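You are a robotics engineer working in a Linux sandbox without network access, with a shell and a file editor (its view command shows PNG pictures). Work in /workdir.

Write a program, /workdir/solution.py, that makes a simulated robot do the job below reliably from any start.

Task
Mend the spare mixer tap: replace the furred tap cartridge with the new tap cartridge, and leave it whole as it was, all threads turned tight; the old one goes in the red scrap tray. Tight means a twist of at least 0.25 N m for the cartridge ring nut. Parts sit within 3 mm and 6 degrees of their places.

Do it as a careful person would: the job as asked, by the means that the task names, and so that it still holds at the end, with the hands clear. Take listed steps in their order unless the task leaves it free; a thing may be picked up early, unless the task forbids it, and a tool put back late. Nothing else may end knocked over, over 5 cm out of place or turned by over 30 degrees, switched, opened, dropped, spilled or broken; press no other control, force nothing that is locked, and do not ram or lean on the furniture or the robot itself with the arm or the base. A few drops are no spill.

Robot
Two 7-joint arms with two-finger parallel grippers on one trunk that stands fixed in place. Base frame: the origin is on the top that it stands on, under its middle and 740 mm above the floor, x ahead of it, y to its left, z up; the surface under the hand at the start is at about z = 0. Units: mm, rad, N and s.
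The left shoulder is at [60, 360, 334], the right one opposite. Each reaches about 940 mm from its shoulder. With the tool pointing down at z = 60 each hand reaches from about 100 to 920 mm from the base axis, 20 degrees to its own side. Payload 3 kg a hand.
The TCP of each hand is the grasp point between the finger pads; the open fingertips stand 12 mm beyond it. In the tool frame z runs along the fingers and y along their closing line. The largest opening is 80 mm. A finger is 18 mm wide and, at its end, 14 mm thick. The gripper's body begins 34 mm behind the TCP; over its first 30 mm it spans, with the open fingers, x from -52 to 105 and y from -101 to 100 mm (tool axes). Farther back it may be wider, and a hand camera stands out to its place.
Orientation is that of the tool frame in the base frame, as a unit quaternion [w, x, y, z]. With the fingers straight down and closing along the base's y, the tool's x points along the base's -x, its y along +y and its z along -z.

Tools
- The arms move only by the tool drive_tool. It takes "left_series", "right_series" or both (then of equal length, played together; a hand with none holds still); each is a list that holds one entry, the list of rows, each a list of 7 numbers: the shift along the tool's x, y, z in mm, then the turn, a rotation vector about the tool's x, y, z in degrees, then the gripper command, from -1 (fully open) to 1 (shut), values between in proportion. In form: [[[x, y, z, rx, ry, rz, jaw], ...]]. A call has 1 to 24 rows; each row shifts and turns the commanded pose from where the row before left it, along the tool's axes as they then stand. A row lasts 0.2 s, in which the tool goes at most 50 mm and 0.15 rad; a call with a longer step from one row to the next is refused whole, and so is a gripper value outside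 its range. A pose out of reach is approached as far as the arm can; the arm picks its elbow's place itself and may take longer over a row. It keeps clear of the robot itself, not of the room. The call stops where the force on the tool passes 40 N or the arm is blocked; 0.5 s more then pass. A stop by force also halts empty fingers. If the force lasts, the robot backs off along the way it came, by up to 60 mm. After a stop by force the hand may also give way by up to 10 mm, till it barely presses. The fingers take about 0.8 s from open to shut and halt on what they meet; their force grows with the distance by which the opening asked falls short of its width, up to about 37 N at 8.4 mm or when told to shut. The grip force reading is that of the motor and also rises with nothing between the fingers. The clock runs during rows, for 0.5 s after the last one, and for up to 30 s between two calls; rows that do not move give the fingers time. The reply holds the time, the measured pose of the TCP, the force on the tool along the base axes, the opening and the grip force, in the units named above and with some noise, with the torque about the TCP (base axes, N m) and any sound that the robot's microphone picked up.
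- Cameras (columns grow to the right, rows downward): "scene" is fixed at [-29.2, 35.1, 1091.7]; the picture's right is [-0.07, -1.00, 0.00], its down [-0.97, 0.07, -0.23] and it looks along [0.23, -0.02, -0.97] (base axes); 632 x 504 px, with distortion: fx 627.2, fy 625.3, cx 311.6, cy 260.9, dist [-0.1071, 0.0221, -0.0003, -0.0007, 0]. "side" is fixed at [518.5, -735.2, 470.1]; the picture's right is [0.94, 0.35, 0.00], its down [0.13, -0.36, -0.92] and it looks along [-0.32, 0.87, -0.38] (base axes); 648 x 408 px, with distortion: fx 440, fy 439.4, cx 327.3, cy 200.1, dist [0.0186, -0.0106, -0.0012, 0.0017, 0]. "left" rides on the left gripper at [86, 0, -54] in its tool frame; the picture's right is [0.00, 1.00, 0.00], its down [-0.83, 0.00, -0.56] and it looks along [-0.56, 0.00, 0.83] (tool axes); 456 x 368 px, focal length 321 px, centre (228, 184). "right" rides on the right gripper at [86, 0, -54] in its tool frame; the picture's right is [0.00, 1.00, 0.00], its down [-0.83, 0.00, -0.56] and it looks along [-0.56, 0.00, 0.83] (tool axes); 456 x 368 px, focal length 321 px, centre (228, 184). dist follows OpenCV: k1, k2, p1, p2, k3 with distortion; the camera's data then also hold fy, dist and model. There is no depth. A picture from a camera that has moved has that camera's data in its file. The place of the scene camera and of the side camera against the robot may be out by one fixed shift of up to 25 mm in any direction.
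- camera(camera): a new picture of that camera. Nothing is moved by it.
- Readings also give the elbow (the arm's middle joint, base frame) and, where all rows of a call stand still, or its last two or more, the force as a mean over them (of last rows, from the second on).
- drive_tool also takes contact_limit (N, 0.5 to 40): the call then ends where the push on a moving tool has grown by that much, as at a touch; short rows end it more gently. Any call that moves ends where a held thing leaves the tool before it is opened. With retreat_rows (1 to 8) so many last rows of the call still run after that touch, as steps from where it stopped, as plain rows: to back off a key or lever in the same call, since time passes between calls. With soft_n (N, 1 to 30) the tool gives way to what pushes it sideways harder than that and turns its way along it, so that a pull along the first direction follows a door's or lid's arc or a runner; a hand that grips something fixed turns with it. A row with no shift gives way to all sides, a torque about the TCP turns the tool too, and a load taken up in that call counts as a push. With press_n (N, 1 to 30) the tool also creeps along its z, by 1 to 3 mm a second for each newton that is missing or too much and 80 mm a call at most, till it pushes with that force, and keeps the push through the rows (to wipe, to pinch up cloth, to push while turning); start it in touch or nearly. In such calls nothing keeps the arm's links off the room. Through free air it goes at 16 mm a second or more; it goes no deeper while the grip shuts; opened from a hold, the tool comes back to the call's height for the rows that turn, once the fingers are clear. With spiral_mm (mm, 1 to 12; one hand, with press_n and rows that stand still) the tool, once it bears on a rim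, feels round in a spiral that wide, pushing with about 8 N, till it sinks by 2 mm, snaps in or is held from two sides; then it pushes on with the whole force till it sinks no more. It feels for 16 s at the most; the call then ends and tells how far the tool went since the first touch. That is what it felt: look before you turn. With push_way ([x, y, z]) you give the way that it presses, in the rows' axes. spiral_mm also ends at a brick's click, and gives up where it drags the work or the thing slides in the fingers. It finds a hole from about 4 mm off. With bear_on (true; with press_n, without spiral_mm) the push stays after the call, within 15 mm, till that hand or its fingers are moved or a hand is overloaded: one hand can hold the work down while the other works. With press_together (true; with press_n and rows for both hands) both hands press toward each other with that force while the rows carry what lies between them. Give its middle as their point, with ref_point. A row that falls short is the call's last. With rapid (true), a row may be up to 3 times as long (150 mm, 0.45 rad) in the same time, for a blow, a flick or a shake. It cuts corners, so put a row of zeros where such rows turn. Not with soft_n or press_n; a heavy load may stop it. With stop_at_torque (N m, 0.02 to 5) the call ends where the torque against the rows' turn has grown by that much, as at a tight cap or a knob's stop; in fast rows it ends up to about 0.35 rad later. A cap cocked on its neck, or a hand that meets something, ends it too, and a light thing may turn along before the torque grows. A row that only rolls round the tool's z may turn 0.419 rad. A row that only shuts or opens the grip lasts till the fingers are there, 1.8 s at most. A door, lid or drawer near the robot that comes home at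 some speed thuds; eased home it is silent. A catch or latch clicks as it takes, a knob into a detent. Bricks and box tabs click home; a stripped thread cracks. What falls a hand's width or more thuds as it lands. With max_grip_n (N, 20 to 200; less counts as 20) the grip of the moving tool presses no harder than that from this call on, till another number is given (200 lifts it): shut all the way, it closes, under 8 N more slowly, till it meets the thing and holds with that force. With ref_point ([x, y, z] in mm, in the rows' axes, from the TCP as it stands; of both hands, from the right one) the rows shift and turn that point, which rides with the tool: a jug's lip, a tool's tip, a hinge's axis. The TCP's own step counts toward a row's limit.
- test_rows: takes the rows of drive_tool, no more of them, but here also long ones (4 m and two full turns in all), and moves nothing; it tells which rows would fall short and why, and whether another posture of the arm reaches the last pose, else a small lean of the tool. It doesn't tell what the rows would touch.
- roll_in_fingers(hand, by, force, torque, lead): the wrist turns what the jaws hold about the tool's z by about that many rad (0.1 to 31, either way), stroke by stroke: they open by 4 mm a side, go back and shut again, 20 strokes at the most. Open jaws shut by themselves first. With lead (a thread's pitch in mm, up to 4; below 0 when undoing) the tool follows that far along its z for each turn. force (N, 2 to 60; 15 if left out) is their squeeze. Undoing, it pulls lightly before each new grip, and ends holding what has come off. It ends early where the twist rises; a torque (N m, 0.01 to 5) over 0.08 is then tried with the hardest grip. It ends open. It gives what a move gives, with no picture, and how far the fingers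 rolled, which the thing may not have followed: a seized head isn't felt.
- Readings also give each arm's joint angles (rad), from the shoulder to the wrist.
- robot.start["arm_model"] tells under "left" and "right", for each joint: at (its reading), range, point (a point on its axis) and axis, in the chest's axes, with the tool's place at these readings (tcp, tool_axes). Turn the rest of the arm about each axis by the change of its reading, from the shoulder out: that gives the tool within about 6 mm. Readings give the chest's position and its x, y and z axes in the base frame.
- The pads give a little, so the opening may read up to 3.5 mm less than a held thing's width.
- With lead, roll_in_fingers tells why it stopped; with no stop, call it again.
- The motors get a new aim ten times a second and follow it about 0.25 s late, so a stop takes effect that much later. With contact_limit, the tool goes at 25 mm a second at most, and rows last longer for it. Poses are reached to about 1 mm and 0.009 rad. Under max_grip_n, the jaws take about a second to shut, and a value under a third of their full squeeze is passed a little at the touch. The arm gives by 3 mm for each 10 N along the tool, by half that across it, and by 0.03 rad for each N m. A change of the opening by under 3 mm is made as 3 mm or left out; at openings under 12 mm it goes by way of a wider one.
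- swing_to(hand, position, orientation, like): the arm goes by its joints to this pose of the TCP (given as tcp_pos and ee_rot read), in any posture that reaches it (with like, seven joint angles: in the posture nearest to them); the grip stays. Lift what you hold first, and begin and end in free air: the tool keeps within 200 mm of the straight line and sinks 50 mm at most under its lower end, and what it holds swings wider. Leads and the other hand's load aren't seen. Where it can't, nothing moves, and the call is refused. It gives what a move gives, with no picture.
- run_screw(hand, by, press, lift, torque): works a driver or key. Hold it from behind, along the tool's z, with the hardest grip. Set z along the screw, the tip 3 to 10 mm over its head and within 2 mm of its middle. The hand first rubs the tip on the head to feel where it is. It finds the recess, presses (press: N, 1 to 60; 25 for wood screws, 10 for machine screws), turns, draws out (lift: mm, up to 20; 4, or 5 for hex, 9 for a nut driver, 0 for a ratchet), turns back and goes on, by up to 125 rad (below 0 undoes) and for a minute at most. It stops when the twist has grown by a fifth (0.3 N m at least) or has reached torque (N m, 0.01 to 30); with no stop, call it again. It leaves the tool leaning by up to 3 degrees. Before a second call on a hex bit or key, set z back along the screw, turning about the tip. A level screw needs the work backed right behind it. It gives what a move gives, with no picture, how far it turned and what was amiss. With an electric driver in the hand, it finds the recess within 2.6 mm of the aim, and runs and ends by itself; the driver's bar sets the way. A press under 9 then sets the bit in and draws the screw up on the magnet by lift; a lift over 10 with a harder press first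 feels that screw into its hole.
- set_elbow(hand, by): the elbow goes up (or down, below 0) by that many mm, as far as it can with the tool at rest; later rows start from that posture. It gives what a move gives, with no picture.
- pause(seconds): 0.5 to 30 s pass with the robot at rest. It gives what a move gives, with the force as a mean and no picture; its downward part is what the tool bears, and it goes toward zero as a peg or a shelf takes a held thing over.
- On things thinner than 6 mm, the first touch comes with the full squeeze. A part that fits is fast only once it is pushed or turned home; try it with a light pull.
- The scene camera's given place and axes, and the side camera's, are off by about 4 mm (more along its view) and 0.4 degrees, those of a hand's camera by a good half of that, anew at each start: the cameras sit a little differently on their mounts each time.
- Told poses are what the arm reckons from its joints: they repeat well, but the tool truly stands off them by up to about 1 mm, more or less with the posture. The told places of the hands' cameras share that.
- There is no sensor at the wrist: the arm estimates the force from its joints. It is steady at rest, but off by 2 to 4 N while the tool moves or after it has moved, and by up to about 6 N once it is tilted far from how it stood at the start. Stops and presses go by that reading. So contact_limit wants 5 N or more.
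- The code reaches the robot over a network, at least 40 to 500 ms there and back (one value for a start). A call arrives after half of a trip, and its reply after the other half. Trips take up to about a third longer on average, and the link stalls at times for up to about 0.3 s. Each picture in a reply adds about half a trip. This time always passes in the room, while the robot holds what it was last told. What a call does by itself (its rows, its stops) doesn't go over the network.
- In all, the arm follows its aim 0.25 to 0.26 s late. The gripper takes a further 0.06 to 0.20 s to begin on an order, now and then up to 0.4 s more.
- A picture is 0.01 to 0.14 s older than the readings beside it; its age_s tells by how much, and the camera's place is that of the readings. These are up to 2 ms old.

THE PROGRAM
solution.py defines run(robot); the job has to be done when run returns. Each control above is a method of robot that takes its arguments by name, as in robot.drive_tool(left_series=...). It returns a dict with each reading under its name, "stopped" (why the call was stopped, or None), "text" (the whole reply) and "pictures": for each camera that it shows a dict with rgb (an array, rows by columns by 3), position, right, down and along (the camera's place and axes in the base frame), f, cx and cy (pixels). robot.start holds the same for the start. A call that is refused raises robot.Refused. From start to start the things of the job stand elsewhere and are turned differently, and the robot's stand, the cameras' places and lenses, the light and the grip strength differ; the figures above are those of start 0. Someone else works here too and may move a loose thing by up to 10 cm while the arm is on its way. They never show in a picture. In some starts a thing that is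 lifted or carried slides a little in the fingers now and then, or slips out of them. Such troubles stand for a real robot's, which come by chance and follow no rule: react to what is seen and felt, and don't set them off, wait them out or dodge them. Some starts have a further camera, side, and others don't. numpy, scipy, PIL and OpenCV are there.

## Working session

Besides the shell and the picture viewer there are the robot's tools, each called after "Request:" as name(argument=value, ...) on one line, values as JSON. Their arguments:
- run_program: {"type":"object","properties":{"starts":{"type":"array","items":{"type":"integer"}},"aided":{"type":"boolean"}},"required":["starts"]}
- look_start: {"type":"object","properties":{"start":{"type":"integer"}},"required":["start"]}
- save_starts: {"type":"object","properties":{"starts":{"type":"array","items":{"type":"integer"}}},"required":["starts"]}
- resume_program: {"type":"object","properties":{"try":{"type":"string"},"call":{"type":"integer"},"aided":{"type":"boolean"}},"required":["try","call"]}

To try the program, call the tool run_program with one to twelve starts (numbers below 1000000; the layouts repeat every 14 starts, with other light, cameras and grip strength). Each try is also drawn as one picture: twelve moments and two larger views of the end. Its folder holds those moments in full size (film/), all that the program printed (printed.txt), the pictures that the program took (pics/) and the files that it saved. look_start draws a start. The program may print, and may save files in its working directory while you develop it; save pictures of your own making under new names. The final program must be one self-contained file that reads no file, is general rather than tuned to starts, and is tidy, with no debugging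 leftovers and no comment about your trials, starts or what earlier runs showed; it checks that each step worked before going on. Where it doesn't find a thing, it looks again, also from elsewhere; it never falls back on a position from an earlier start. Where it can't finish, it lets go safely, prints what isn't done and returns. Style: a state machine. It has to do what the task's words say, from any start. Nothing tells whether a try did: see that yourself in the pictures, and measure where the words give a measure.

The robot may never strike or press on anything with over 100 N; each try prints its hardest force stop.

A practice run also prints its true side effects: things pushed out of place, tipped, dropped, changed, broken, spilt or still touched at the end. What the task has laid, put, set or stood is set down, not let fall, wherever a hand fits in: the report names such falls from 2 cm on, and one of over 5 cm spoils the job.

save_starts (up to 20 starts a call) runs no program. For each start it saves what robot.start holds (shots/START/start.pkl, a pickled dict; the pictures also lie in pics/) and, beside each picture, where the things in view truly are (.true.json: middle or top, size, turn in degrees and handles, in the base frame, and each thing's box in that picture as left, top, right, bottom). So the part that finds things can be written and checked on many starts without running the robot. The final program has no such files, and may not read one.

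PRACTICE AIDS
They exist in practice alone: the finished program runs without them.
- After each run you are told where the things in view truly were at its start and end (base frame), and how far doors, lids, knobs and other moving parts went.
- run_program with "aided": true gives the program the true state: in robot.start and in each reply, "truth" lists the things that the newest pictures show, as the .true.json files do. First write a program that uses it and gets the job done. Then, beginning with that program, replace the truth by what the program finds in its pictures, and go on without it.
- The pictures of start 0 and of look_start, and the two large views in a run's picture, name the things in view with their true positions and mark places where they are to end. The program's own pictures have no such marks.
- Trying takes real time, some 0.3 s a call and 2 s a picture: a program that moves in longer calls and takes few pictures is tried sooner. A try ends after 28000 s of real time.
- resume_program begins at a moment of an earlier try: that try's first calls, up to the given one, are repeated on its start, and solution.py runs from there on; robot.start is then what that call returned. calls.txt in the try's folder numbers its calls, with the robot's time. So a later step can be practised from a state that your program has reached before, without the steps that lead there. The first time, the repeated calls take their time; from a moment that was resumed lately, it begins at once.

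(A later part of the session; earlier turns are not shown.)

```bash
cd /workdir; ls; ls dev dev/src; cat dev/build.sh; cat dev/src/a_head.py dev/src/b_view.py dev/src/c_survey.py dev/src/d_parts.py
```

```text
__pycache__
dev
pics
runs
shots
solution.py
start0
dev:
build.sh
k1.py
kin.py
lg.py
lib0.py
lib1.py
log.py
m1.png
m2.png
m3.png
mont.py
pr.sh
sh.py
src
stub.py
t0.py
t1.py
t2.py
t3.py
x1.py

dev/src:
a_head.py
b_view.py
c_survey.py
d_parts.py
e_motion.py
f_job.py
#!/bin/bash
# build.sh [extra dev files...]
cd /workdir; cat dev/src/[a-y]_*.py > solution.py; for f in "$@"; do cat $f >> solution.py; done; python3 -m py_compile solution.py && wc -l solution.py
"""Mend the spare mixer tap: change its cartridge and put the old one in the scrap tray.

The job is a state machine (class Job, at the end). Lengths are in mm and angles in degrees. A
hand's pose is the array [x, y, z, yaw, pitch]: yaw is the way its camera faces, and pitch swings
the fingertips from straight down toward that way, so the closing line always stays level.
"""
from functools import cached_property
from itertools import product

import cv2
import numpy as np
from scipy import ndimage, optimize
from scipy.spatial.transform import Rotation

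UP = np.array([0.0, 0.0, 1.0])


class Trouble(Exception):
    """A step did not work out; the state machine may try it again."""


class Dropped(Trouble):
    """The held part has left the fingers."""


class Stuck(Exception):
    """The job cannot be finished."""


# ---------------------------------------------------------------------------------- geometry

def wrap(angle):
    return (angle + 180.0) % 360.0 - 180.0


def unit(vector):
    return vector / np.linalg.norm(vector, axis=-1, keepdims=True)


def level(angle):
    """The level unit vector that points at this angle from the base's x axis."""
    angle = np.radians(angle)
    return np.stack([np.cos(angle), np.sin(angle), 0.0 * angle], axis=-1)


def bearing(vector):
    return np.degrees(np.arctan2(vector[..., 1], vector[..., 0]))


def point(place, z):
    return np.array([place[0], place[1], z], float)


def pose_at(place, z, yaw, pitch=0.0):
    return np.array([place[0], place[1], z, yaw, pitch], float)


def tool_axes(pose):
    """The tool's x, y and z axes, as columns, for one pose or an array of them."""
    ahead, pitch = level(pose[..., 3]), np.radians(pose[..., 4:5])
    x = -np.cos(pitch) * ahead - np.sin(pitch) * UP
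    z = np.sin(pitch) * ahead - np.cos(pitch) * UP
    return np.stack([x, np.cross(z, x), z], axis=-1)


def raised(pose, height):
    return pose + [0, 0, height, 0, 0]


def backed_off(pose, distance):
    """The pose moved back along its own fingers."""
    return pose - np.r_[distance * tool_axes(pose)[:, 2], 0, 0]


def distance_to_segment(points, a, b):
    along = np.clip((points - a) @ (b - a) / max((b - a) @ (b - a), 1e-9), 0, 1)
    return np.linalg.norm(points - a - along[..., None] * (b - a), axis=-1)


# ---------------------------------------------------------------------------------- pictures

TABLE_TINT = np.array([-0.14, 0.0, -0.25])       # log red, green and blue less log green


class View:
    """One picture with the camera that took it."""

    def __init__(self, picture):
        self.rgb = np.ascontiguousarray(picture["rgb"][..., :3])
        self.told_origin = np.array(picture["position"], float)
        self.told_axes = unit(np.array([picture[k] for k in ("right", "down", "along")], float))
        self.focal = np.array([picture["f"], picture.get("fy", picture["f"])], float)
        self.centre = np.array([picture["cx"], picture["cy"]], float) - 0.5
        self.lens = np.array(picture.get("dist", np.zeros(5)), float)
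        self.origin, self.axes = self.told_origin, self.told_axes

    def correct(self, mount):
        """Apply the error of the camera's mount: a shift and a turn, in the camera's own axes."""
        self.origin = self.told_origin + mount[:3] @ self.told_axes
        self.axes = Rotation.from_rotvec(np.radians(mount[3:])).as_matrix() @ self.told_axes
        return self

    def project(self, points):
        """The pixels of these points; far outside the picture for those that it cannot show."""
        local = (points - self.origin) @ self.axes.T
        flat = local[..., :2] / np.maximum(local[..., 2:], 1e-3)
        square = np.minimum((flat ** 2).sum(axis=-1, keepdims=True), 2.0)
        return flat * (1 + self.lens[0] * square + self.lens[1] * square ** 2) * self.focal + self.centre

    def on_level(self, pixels, z):
        """The points at height z that these pixels show."""
        seen = flat = (np.asarray(pixels, float) - self.centre) / self.focal
        for _ in range(5):
            square = (flat ** 2).sum(axis=-1, keepdims=True)
            flat = seen / (1 + self.lens[0] * square + self.lens[1] * square ** 2)
        rays = flat @ self.axes[:2] + self.axes[2]
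        return self.origin + rays * (z - self.origin[2]) / np.minimum(rays[..., 2:], -1e-3)

    def from_above(self, image, points):
        """An image of this view, redrawn on a grid of points; zero where it shows nothing."""
        pixels = np.clip(self.project(points), -10, 5000).astype(np.float32)
        return cv2.remap(image.astype(np.float32), pixels, None, cv2.INTER_LINEAR)

    @cached_property
    def logs(self):
        """Log red, green and blue, with the colour cast taken out by the table's known green."""
        logs = np.log(cv2.GaussianBlur(self.rgb.astype(np.float32), (0, 0), 0.7) + 12)
        tint = logs - logs[..., 1:2]
        green = (tint[..., 0] < -0.02) & (tint[..., 2] < -0.05) & (tint @ [0.65, 0, 0.35] < -0.09)
        if green.mean() > 0.05:
            logs -= np.clip(np.median(tint[green], axis=0) - TABLE_TINT, -0.15, 0.15).astype(np.float32)
        return logs

    @cached_property
    def blue(self):
        r, g, b = cv2.split(self.logs)
        return np.clip(np.minimum((b - g) / 0.2, (b - r - 0.12) / 0.3), 0, 1)

    @cached_property
    def red(self):
        r, g, b = cv2.split(self.logs)
        return (r - g > 0.45) & (g - b < 0.6 * (r - g))

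    @cached_property
    def table(self):
        r, g, b = cv2.split(self.logs)
        return (g - 0.65 * r - 0.35 * b > 0.08) & (g > r + 0.01) & (g > b)


def blobs(mask):
    """The connected patches of a mask, each as an array of (column, row) pairs."""
    labels, _ = ndimage.label(mask, np.ones((3, 3)))
    return [np.argwhere(labels[box] == n + 1)[:, ::-1] + [box[1].start, box[0].start]
            for n, box in enumerate(ndimage.find_objects(labels))]


def disc(radius):
    return cv2.getStructuringElement(cv2.MORPH_ELLIPSE, (2 * round(radius) + 1,) * 2)


# ------------------------------------------------------------------------- the table from afar

CELL = 4.0
GRID = np.dstack([*np.meshgrid(np.arange(-100, 900, CELL), np.arange(-850, 850, CELL), indexing="ij"),
                  np.zeros((250, 425))])
PLATE, PLINTH, TRAY = (80, 60), (50, 42), (65, 50)       # half lengths and half widths
TRAY_FLOOR, TRAY_RIM = 4.0, 25.0


def spot_tap(view):
    """The middle of the tap's dark plate with the white plinth on it, or None."""
    points = GRID + 10 * UP
    table = view.from_above(view.table, points)
    grey = view.from_above(~view.table & ~view.red, points)
    light = view.from_above(view.logs.mean(axis=2), points)
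    x, y = np.meshgrid(*[np.arange(-32, 33) * CELL] * 2, indexing="ij")
    best = np.zeros(table.shape)
    for angle in range(0, 180, 10):
        cos, sin, _ = level(angle)

        def box(half, margin):
            return (abs(x * cos + y * sin) < half[0] + margin) & (abs(y * cos - x * sin) < half[1] + margin)

        def mean(image, area):
            return cv2.filter2D(image, -1, (area / area.sum()).astype(np.float32))

        contrast = mean(light, box(PLINTH, -3) & ~box(PLINTH, -14)) - mean(light, box(PLATE, -3) & ~box(PLINTH, 4))
        score = mean(grey, box(PLATE, -3)) ** 3 * mean(table, box(PLATE, 18) & ~box(PLATE, 6))
        best = np.maximum(best, score * np.clip(contrast / 0.3, 0, 1))
    return GRID[np.unravel_index(best.argmax(), best.shape)] if best.max() > 0.3 else None


def spot_tray(view):
    """The tray's middle, the way its long side runs, and whether all of it shows; or None."""
    points = GRID + 0.8 * TRAY_RIM * UP
    table = view.from_above(view.table, points) > 0.5
    found = []
    for cells in blobs(view.from_above(view.red, points) > 0.5):
        outline = GRID[cells[:, 1], cells[:, 0], :2].astype(np.float32)
        middle, size, angle = cv2.minAreaRect(outline)
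        patch = np.zeros(table.shape, np.uint8)
        cv2.fillConvexPoly(patch, cv2.convexHull(cells.astype(np.int32)), 1)
        border = cv2.dilate(patch, disc(4)) > cv2.dilate(patch, disc(2))
        misfit = abs(max(size) - 2 * TRAY[0]) + abs(min(size) - 2 * TRAY[1])
        if min(size) > 40 and max(size) < 175 and table[border].mean() > 0.4:
            found.append((misfit, point(middle, 0), angle + 90 * (size[1] > size[0])))
    if not found:
        return None
    misfit, middle, angle = min(found, key=lambda item: item[0])
    return middle, angle, misfit < 25


def spot_blue(view):
    """Where the blue body of the new cartridge shows, or None."""
    points = GRID + 22 * UP
    blue, table = view.from_above(view.blue, points), view.from_above(view.table, points)
    around = cv2.filter2D(table, -1, disc(12) / disc(12).sum())
    amount = cv2.filter2D(blue, -1, disc(6).astype(np.float32)) * CELL ** 2
    off_mast = np.linalg.norm(GRID, axis=2) > 85
    score = cv2.GaussianBlur(amount * around * off_mast, (0, 0), 2)
    return GRID[np.unravel_index(score.argmax(), score.shape)] if score.max() > 70 else None


# ------------------------------------------------------------------------------------- parts

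class Lie:
    """How a part lies: the middle of its foot, and its axes (front, side, own up) as columns."""

    def __init__(self, foot, axes=np.eye(3)):
        self.foot, self.axes = np.array(foot, float), axes

    @classmethod
    def standing(cls, place, z=0.0, heading=0.0):
        return cls(point(place, z), np.stack([level(heading), level(heading + 90), UP], axis=1))

    @property
    def heading(self):
        return bearing(self.axes[:, 1]) - 90

    @property
    def tilt(self):
        return np.degrees(np.arccos(np.clip(self.axes[2, 2], -1, 1)))

    def at(self, points):
        return self.foot + np.asarray(points, float) @ self.axes.T

    def carried(self, origin, axes):
        """From a frame with this origin and these axes out into the base frame."""
        return Lie(origin + axes @ self.foot, axes @ self.axes)

    def seen_from(self, origin, axes):
        return Lie(axes.T @ (self.foot - origin), axes.T @ self.axes)


class Part:
    """A round part. Its heights count from its foot."""

    def __init__(self, name, grip, width, seat, height, balls):
        self.name = name
        self.grip, self.width = grip, width         # where the TCP holds it, and how wide it is there
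        self.seat, self.height = seat, height       # its foot's height in the tap, and its own height
        self.balls = np.array(balls, float)         # x, y, z, radius: they enclose it


LEVER = Part("lever", 14.3, 42.0, 113.5, 32.0, [(0, 0, 14, 24), (38, 0, 26, 13), (58, 0, 28, 13), (78, 0, 29, 13)])
NUT = Part("ring nut", 13.3, 49.5, 84.0, 25.0, [(0, 0, 12, 27)])
OLD = Part("old cartridge", 50.8, 23.0, 61.0, 68.0, [(0, 0, 16, 23), (0, 0, 48, 20)])
NEW = Part("new cartridge", 50.8, 23.0, 61.0, 68.0, OLD.balls)
STEM_TOP = 129.0
THREAD_PITCH, THREAD_LENGTH = 1.5, 4.5
```

```bash
cd /workdir; cat dev/src/e_motion.py
```

```text
# ------------------------------------------------------------------------------------ motion

CLUTTER_HEIGHT = 275.0          # whatever is large, or has not been seen, counts as this high
STIFFNESS = 2.3                 # N for each mm that the hand is held back along its fingers
FINGERTIP = 12.3                # beyond the TCP
MAST = [((0, 0, 0), (0, 0, 60), 45), ((-60, 0, 92), (50, 0, 92), 33), ((-10, 0, 100), (-190, 0, 1000), 24)]
HAND = np.array([(x, y, z, 27) for x in (-24, 8) for y in (-76, -38, 0, 38, 76) for z in (-60, -85)]
                + [(86, 0, -54, 22), (55, 0, -72, 16)]
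                + [(0, 0, z, 54) for z in (-130, -175, -220)], float)      # balls: x, y, z, radius


class Room:
    """What the hands must keep clear of."""

    def __init__(self):
        self.to_clutter = np.zeros(GRID.shape[:2])
        self.things = {}        # name: upright cylinders as (x, y, radius, height)
        self.arms = []

    def columns(self):
        return MAST + [(point(arm.shoulder, 0), point(arm.shoulder, z), radius)
                       for arm in self.arms for z, radius in ((70, 82), (334, 60))]

    def map_clutter(self, views, tray):
        """Mark the large things: whatever no view shows as table, unless the robot hides it."""
        free = GRID[..., 0] < 0
        for view in views:
            free |= view.from_above(view.table, GRID) > 0.5
        heights = np.arange(0, 420, 30)[:, None, None, None] / views[0].origin[2]
        sight = GRID + (views[0].origin - GRID) * heights
        for arm in self.arms:
            free |= (np.linalg.norm(sight[..., :2] - arm.shoulder[:2], axis=-1) < 110).any(axis=0)
        free |= np.linalg.norm(GRID - tray, axis=2) < TRAY[0] + 10
        solid = cv2.morphologyEx((~free).astype(np.uint8), cv2.MORPH_CLOSE, disc(3))
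        core = cv2.morphologyEx(solid, cv2.MORPH_OPEN, disc(90 / CELL))
        clutter = (cv2.dilate(core, disc(44 / CELL)) & solid).astype(bool)
        self.to_clutter = ndimage.distance_transform_edt(~clutter) * CELL

    def clearance(self, centres, radii, mover=None, ignore=()):
        """How far each of these balls is from the nearest obstacle, the table apart."""
        cells = np.clip(np.round((centres[..., :2] - GRID[0, 0, :2]) / CELL), 0, np.array(GRID.shape[:2]) - 1)
        aside = self.to_clutter[tuple(np.moveaxis(cells.astype(int), -1, 0))]
        gap = np.hypot(aside, np.maximum(centres[..., 2] - CLUTTER_HEIGHT, 0))
        for name, cylinders in self.things.items():
            for x, y, radius, height in () if name in ignore else cylinders:
                aside = np.maximum(np.linalg.norm(centres[..., :2] - (x, y), axis=-1) - radius, 0)
                gap = np.minimum(gap, np.hypot(aside, np.maximum(centres[..., 2] - height, 0)))
        limbs = [limb for arm in self.arms if arm is not mover for limb in arm.limbs()]
        for a, b, radius in self.columns() + limbs:
            gap = np.minimum(gap, distance_to_segment(centres, np.array(a, float), np.array(b, float)) - radius)
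        return gap - radii


class Arm:
    """One arm: its reach, its way round obstacles, and the calls that move it."""

    UPPER, FORE, WRIST_BACK, WRIST_ASIDE = 326.6, 392.8, 207.0, 88.0
    SPAN = (222.0, 702.0)       # least and greatest distance from the shoulder to the wrist
    ROOMY = 16.0                # the clearance wanted on the way

    def __init__(self, robot, side, room):
        self.robot, self.side, self.room = robot, side, room
        self.reply = robot.start
        self.shoulder = np.array([60.0, 360.0 if side == "left" else -360.0, 334.0])
        self.twist_middle = 45.0 if side == "right" else -45.0
        self.pose = self.measured()                 # the commanded pose
        self.opening = 80.0                         # the commanded opening
        self.load = np.zeros((0, 4))                # balls round the held part, in the tool's axes
        self.mount = np.zeros(6)                    # the error of the hand camera's told place
        room.arms.append(self)

    # Readings.

    def read(self, name):
        return np.array(self.reply[f"{self.side}_{name}"], float)

    def axes(self):
        return Rotation.from_quat(np.roll(self.read("ee_rot"), -1)).as_matrix()

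    def measured(self):
        axes = self.axes()
        yaw = bearing(axes[:, 1]) - 90
        return np.r_[self.read("tcp_pos"), yaw, np.degrees(np.arctan2(axes[:, 2] @ level(yaw), -axes[2, 2]))]

    def force(self):
        return self.read("mean force" if f"{self.side}_mean force" in self.reply else "wrist_force")

    def look(self):
        return View(self.robot.camera(camera=self.side)["pictures"][self.side]).correct(self.mount)

    # The arm's shape, reckoned for the posture with the elbow up.

    def polar(self, pose):
        """Bearing and distance from the shoulder, height, twist of the wrist, and pitch."""
        away = pose[..., :3] - self.shoulder
        twist = wrap(pose[..., 3] - bearing(away) - self.twist_middle) + self.twist_middle
        return np.stack([bearing(away), np.hypot(away[..., 0], away[..., 1]), pose[..., 2], twist, pose[..., 4]], -1)

    def unpolar(self, polar):
        place = self.shoulder + level(polar[..., 0]) * polar[..., 1:2]
        return np.stack([place[..., 0], place[..., 1], polar[..., 2], polar[..., 0] + polar[..., 3], polar[..., 4]], -1)

    def joints(self, poses):
        """The elbow, the wrist, and the margin of reach at these poses."""
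        fingers = tool_axes(poses)[..., 2]
        flange = poses[..., :3] - self.WRIST_BACK * fingers
        outward = level(bearing(flange - self.shoulder))
        aside = unit(outward - fingers * (outward * fingers).sum(axis=-1, keepdims=True))
        wrist = flange - self.WRIST_ASIDE * aside
        span = np.linalg.norm(wrist - self.shoulder, axis=-1, keepdims=True)
        toward = (wrist - self.shoulder) / span
        along = (self.UPPER ** 2 - self.FORE ** 2 + span ** 2) / (2 * span)
        upward = unit(UP - toward * toward[..., 2:])
        elbow = self.shoulder + along * toward + np.sqrt(np.maximum(self.UPPER ** 2 - along ** 2, 0)) * upward
        polar = self.polar(poses)
        forearm = unit(wrist - elbow)
        bend = np.degrees(np.arctan2((forearm * aside).sum(axis=-1), (forearm * fingers).sum(axis=-1))) + 12
        margins = [span[..., 0] - self.SPAN[0], self.SPAN[1] - span[..., 0], bend + 20,
                   150 - abs(polar[..., 3] - self.twist_middle), 156 - abs(polar[..., 0])]
        return elbow, wrist, np.min(margins, axis=0)

    def posture(self, pose):
        """The joint angles of the posture with the elbow up, near enough to choose it by."""
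        elbow, wrist, _ = self.joints(pose)
        turn = bearing(wrist - self.shoulder)
        upper, fore, fingers = (np.degrees(np.arctan2(limb @ level(turn), limb[2])) for limb in
                                (elbow - self.shoulder, wrist - elbow, tool_axes(pose)[:, 2]))
        upper, fore, mirror = upper - 14.6, fore % 360 + 12.1, np.sign(self.twist_middle)
        twist = self.polar(pose)[3] + wrap(self.polar(pose)[0] - turn)
        return np.radians([mirror * turn, upper, 0, fore - upper, 0, wrap(fingers - fore), -mirror * twist])

    def limbs(self):
        elbow, wrist, _ = self.joints(self.pose)
        across, axes = level(self.polar(self.pose)[0] + 90), tool_axes(self.pose)
        palm = self.pose[:3] - 60 * axes[:, 2]
        return [(self.shoulder - 70 * across, self.shoulder + 70 * across, 60), (self.shoulder, elbow, 62),
                (elbow, wrist, 70), (wrist, palm, 70), (palm - 70 * axes[:, 1], palm + 70 * axes[:, 1], 60)]

    def clearance(self, poses, ignore=(), opening=None):
        """The clearance of the hand, its load and the forearm at each pose; below 0 if out of reach."""
        half = (self.opening if opening is None else opening) / 2
        fingers = [(0, sign * (half + out), z, radius) for sign in (-1, 1)
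                   for out, z, radius in ((8, 2, 11), (11, -12, 13), (14, -26, 15))]
        balls = np.vstack([HAND, fingers, self.load])
        elbow, wrist, reach = self.joints(poses)
        centres = poses[..., None, :3] + balls[:, :3] @ np.swapaxes(tool_axes(poses), -1, -2)
        forearm = wrist[..., None, :] + (elbow - wrist)[..., None, :] * np.array([[0], [0.2], [0.4], [0.6]])
        gaps = self.room.clearance(np.concatenate([centres, forearm], axis=-2), np.r_[balls[:, 3], [60] * 4],
                                   self, ignore)
        over_table = (centres[..., :len(HAND), 2] - HAND[:, 3]).min(axis=-1)
        return np.where(reach < 0, reach - 100, np.minimum(gaps.min(axis=-1), over_table))

    # Planning.

    def routes(self, goal, start=None, ignore=()):
        """Free ways to the goal, the lowest first; each is a list of legs, each an array of poses."""
        start = self.pose if start is None else start
        a, b = self.polar(start), self.polar(goal)
        ends = self.clearance(np.array([start, goal]), ignore)
        wanted = min(self.ROOMY, ends.min() - 1)
        share = np.linspace(0, 1, 21)[:, None]
        turns = (share, np.clip(2.5 * share, 0, 1), np.clip(2.5 * share - 1.5, 0, 1))
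        heights = [None] + [max(a[2], b[2]) + rise for rise in (0, 25, 55, 90, 140, 200, 270, 340)]
        for height, bulge, turn in product(heights, (0, 60, -60, 140, -140), turns):
            across = a + (b - a) * np.hstack([share] * 3 + [turn] * 2)
            across[:, 1] += bulge * np.sin(np.pi * share[:, 0])
            if height is not None:
                across[:, 2] = height
            legs = [np.linspace(a, across[0], 9), across, np.linspace(across[-1], b, 9)]
            legs = [self.unpolar(leg) for leg in legs if np.ptp(leg, axis=0).max() > 0.01]
            if not legs or self.clearance(np.vstack(legs), ignore).min() >= wanted:
                yield legs

    def rows(self, poses):
        poses = np.vstack([self.pose, poses])
        axes = tool_axes(poses)
        shifts = np.einsum("nij,ni->nj", axes[:-1], np.diff(poses[:, :3], axis=0))
        turns = Rotation.from_matrix(np.swapaxes(axes[:-1], 1, 2) @ axes[1:]).as_rotvec(degrees=True)
        return np.c_[shifts, turns, np.full(len(shifts), 1 - self.opening / 40)].tolist()

    def can_follow(self, poses):
        reply = self.robot.test_rows(**{f"{self.side}_series": [self.rows(np.array(poses))]})
        return not reply.get(f"{self.side} hand would fall short")

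    # Moving.

    def drive(self, poses, **options):
        """Play these poses, one a row. Tells whether the call was stopped by a touch or a twist."""
        for first in range(0, len(poses), 24):
            batch = np.array(poses[first:first + 24])
            self.reply = self.robot.drive_tool(**{f"{self.side}_series": [self.rows(batch)]}, **options)
            stopped, short = self.reply["stopped"], "as far as the arm can" in self.reply["text"]
            self.pose = batch[-1]
            if stopped or short:
                self.pose = raised(self.measured(), -self.force()[2] / STIFFNESS)
            if stopped and "left the tool" in stopped:
                raise Dropped(stopped)
            if short or (stopped and not options):
                raise Trouble(f"the {self.side} arm was stopped: {stopped or 'out of reach'}")
            if stopped:
                return True
        return False

    def steps(self, leg, step):
        """The leg cut into rows."""
        leg = np.vstack([self.pose, leg])
        leg[:, 3] = np.unwrap(leg[:, 3], period=360)
        change = np.diff(leg, axis=0)
        cost = np.maximum(np.linalg.norm(change[:, :3], axis=1) / step, np.hypot(change[:, 3], change[:, 4]) / 8)
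        clock = np.r_[0, np.cumsum(cost + 1e-6)]
        ticks = np.linspace(0, clock[-1], int(np.ceil(clock[-1])) + 1)[1:]
        return np.stack([np.interp(ticks, clock, column) for column in leg.T], axis=1)

    def move(self, pose, step=20.0, rest=0, **options):
        """Go straight to the pose, and rest there for so many rows."""
        return self.drive([*self.steps([pose], step)] + [pose] * rest, **options)

    def travel(self, goal, then=(), ignore=()):
        """Go round the obstacles to the goal, if the arm can do that and then go on as told."""
        for _, legs in zip(range(5), self.routes(goal, ignore=ignore)):
            corners = [pose for leg in legs for pose in (leg[2::2] if len(leg) > 9 else leg[-1:])]
            if self.can_follow(corners + list(then) or [goal]):
                for leg in legs:
                    self.drive(self.steps(leg, 25.0 if len(self.load) else 40.0))
                return True
        return False

    def settle(self):
        """In free air: if the reckoned pose has drifted from the measured one, go to it anew."""
        goal = self.pose
        for _ in range(2):
            error = self.measured() - goal
            if np.linalg.norm(error[:3]) > 1.1 or abs(wrap(error[3:])).max() > 0.9:
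                self.pose = self.measured()
                self.move(goal, rest=1)

    def jaws(self, opening, rest=3):
        self.opening = opening
        self.drive([self.pose] * rest)
        return float(self.read("opening"))

    def raise_elbow(self):
        rise = self.joints(self.pose)[0][2] - self.read("elbow")[2]
        if rise > 6:
            self.reply = self.robot.set_elbow(hand=self.side, by=float(rise + 10))

    def swing(self, pose):
        """Go to a pose in free air by the joints, into the posture with the elbow up."""
        turn = np.roll(Rotation.from_matrix(tool_axes(pose)).as_quat(), 1)
        try:
            self.reply = self.robot.swing_to(hand=self.side, position=pose[:3].tolist(), orientation=turn.tolist(),
                                             like=self.posture(pose).tolist())
        except self.robot.Refused:
            return False
        self.pose = self.measured() if self.reply["stopped"] else pose
        return not self.reply["stopped"]

    def swing_round(self, turn):
        """From a high pose, sweep round the shoulder till the arm points this way."""
        a, b = self.polar(self.pose), np.array([turn, 470.0, 430.0, 0.0, 0.0])
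        stages = np.linspace(a, b, int(abs(b[0] - a[0]) // 65) + 2)[1:]
        stages[:, 1:3] = b[1:3]
        if not all(self.swing(pose) for pose in self.unpolar(stages)):
            raise Trouble(f"the {self.side} arm cannot swing round")
```

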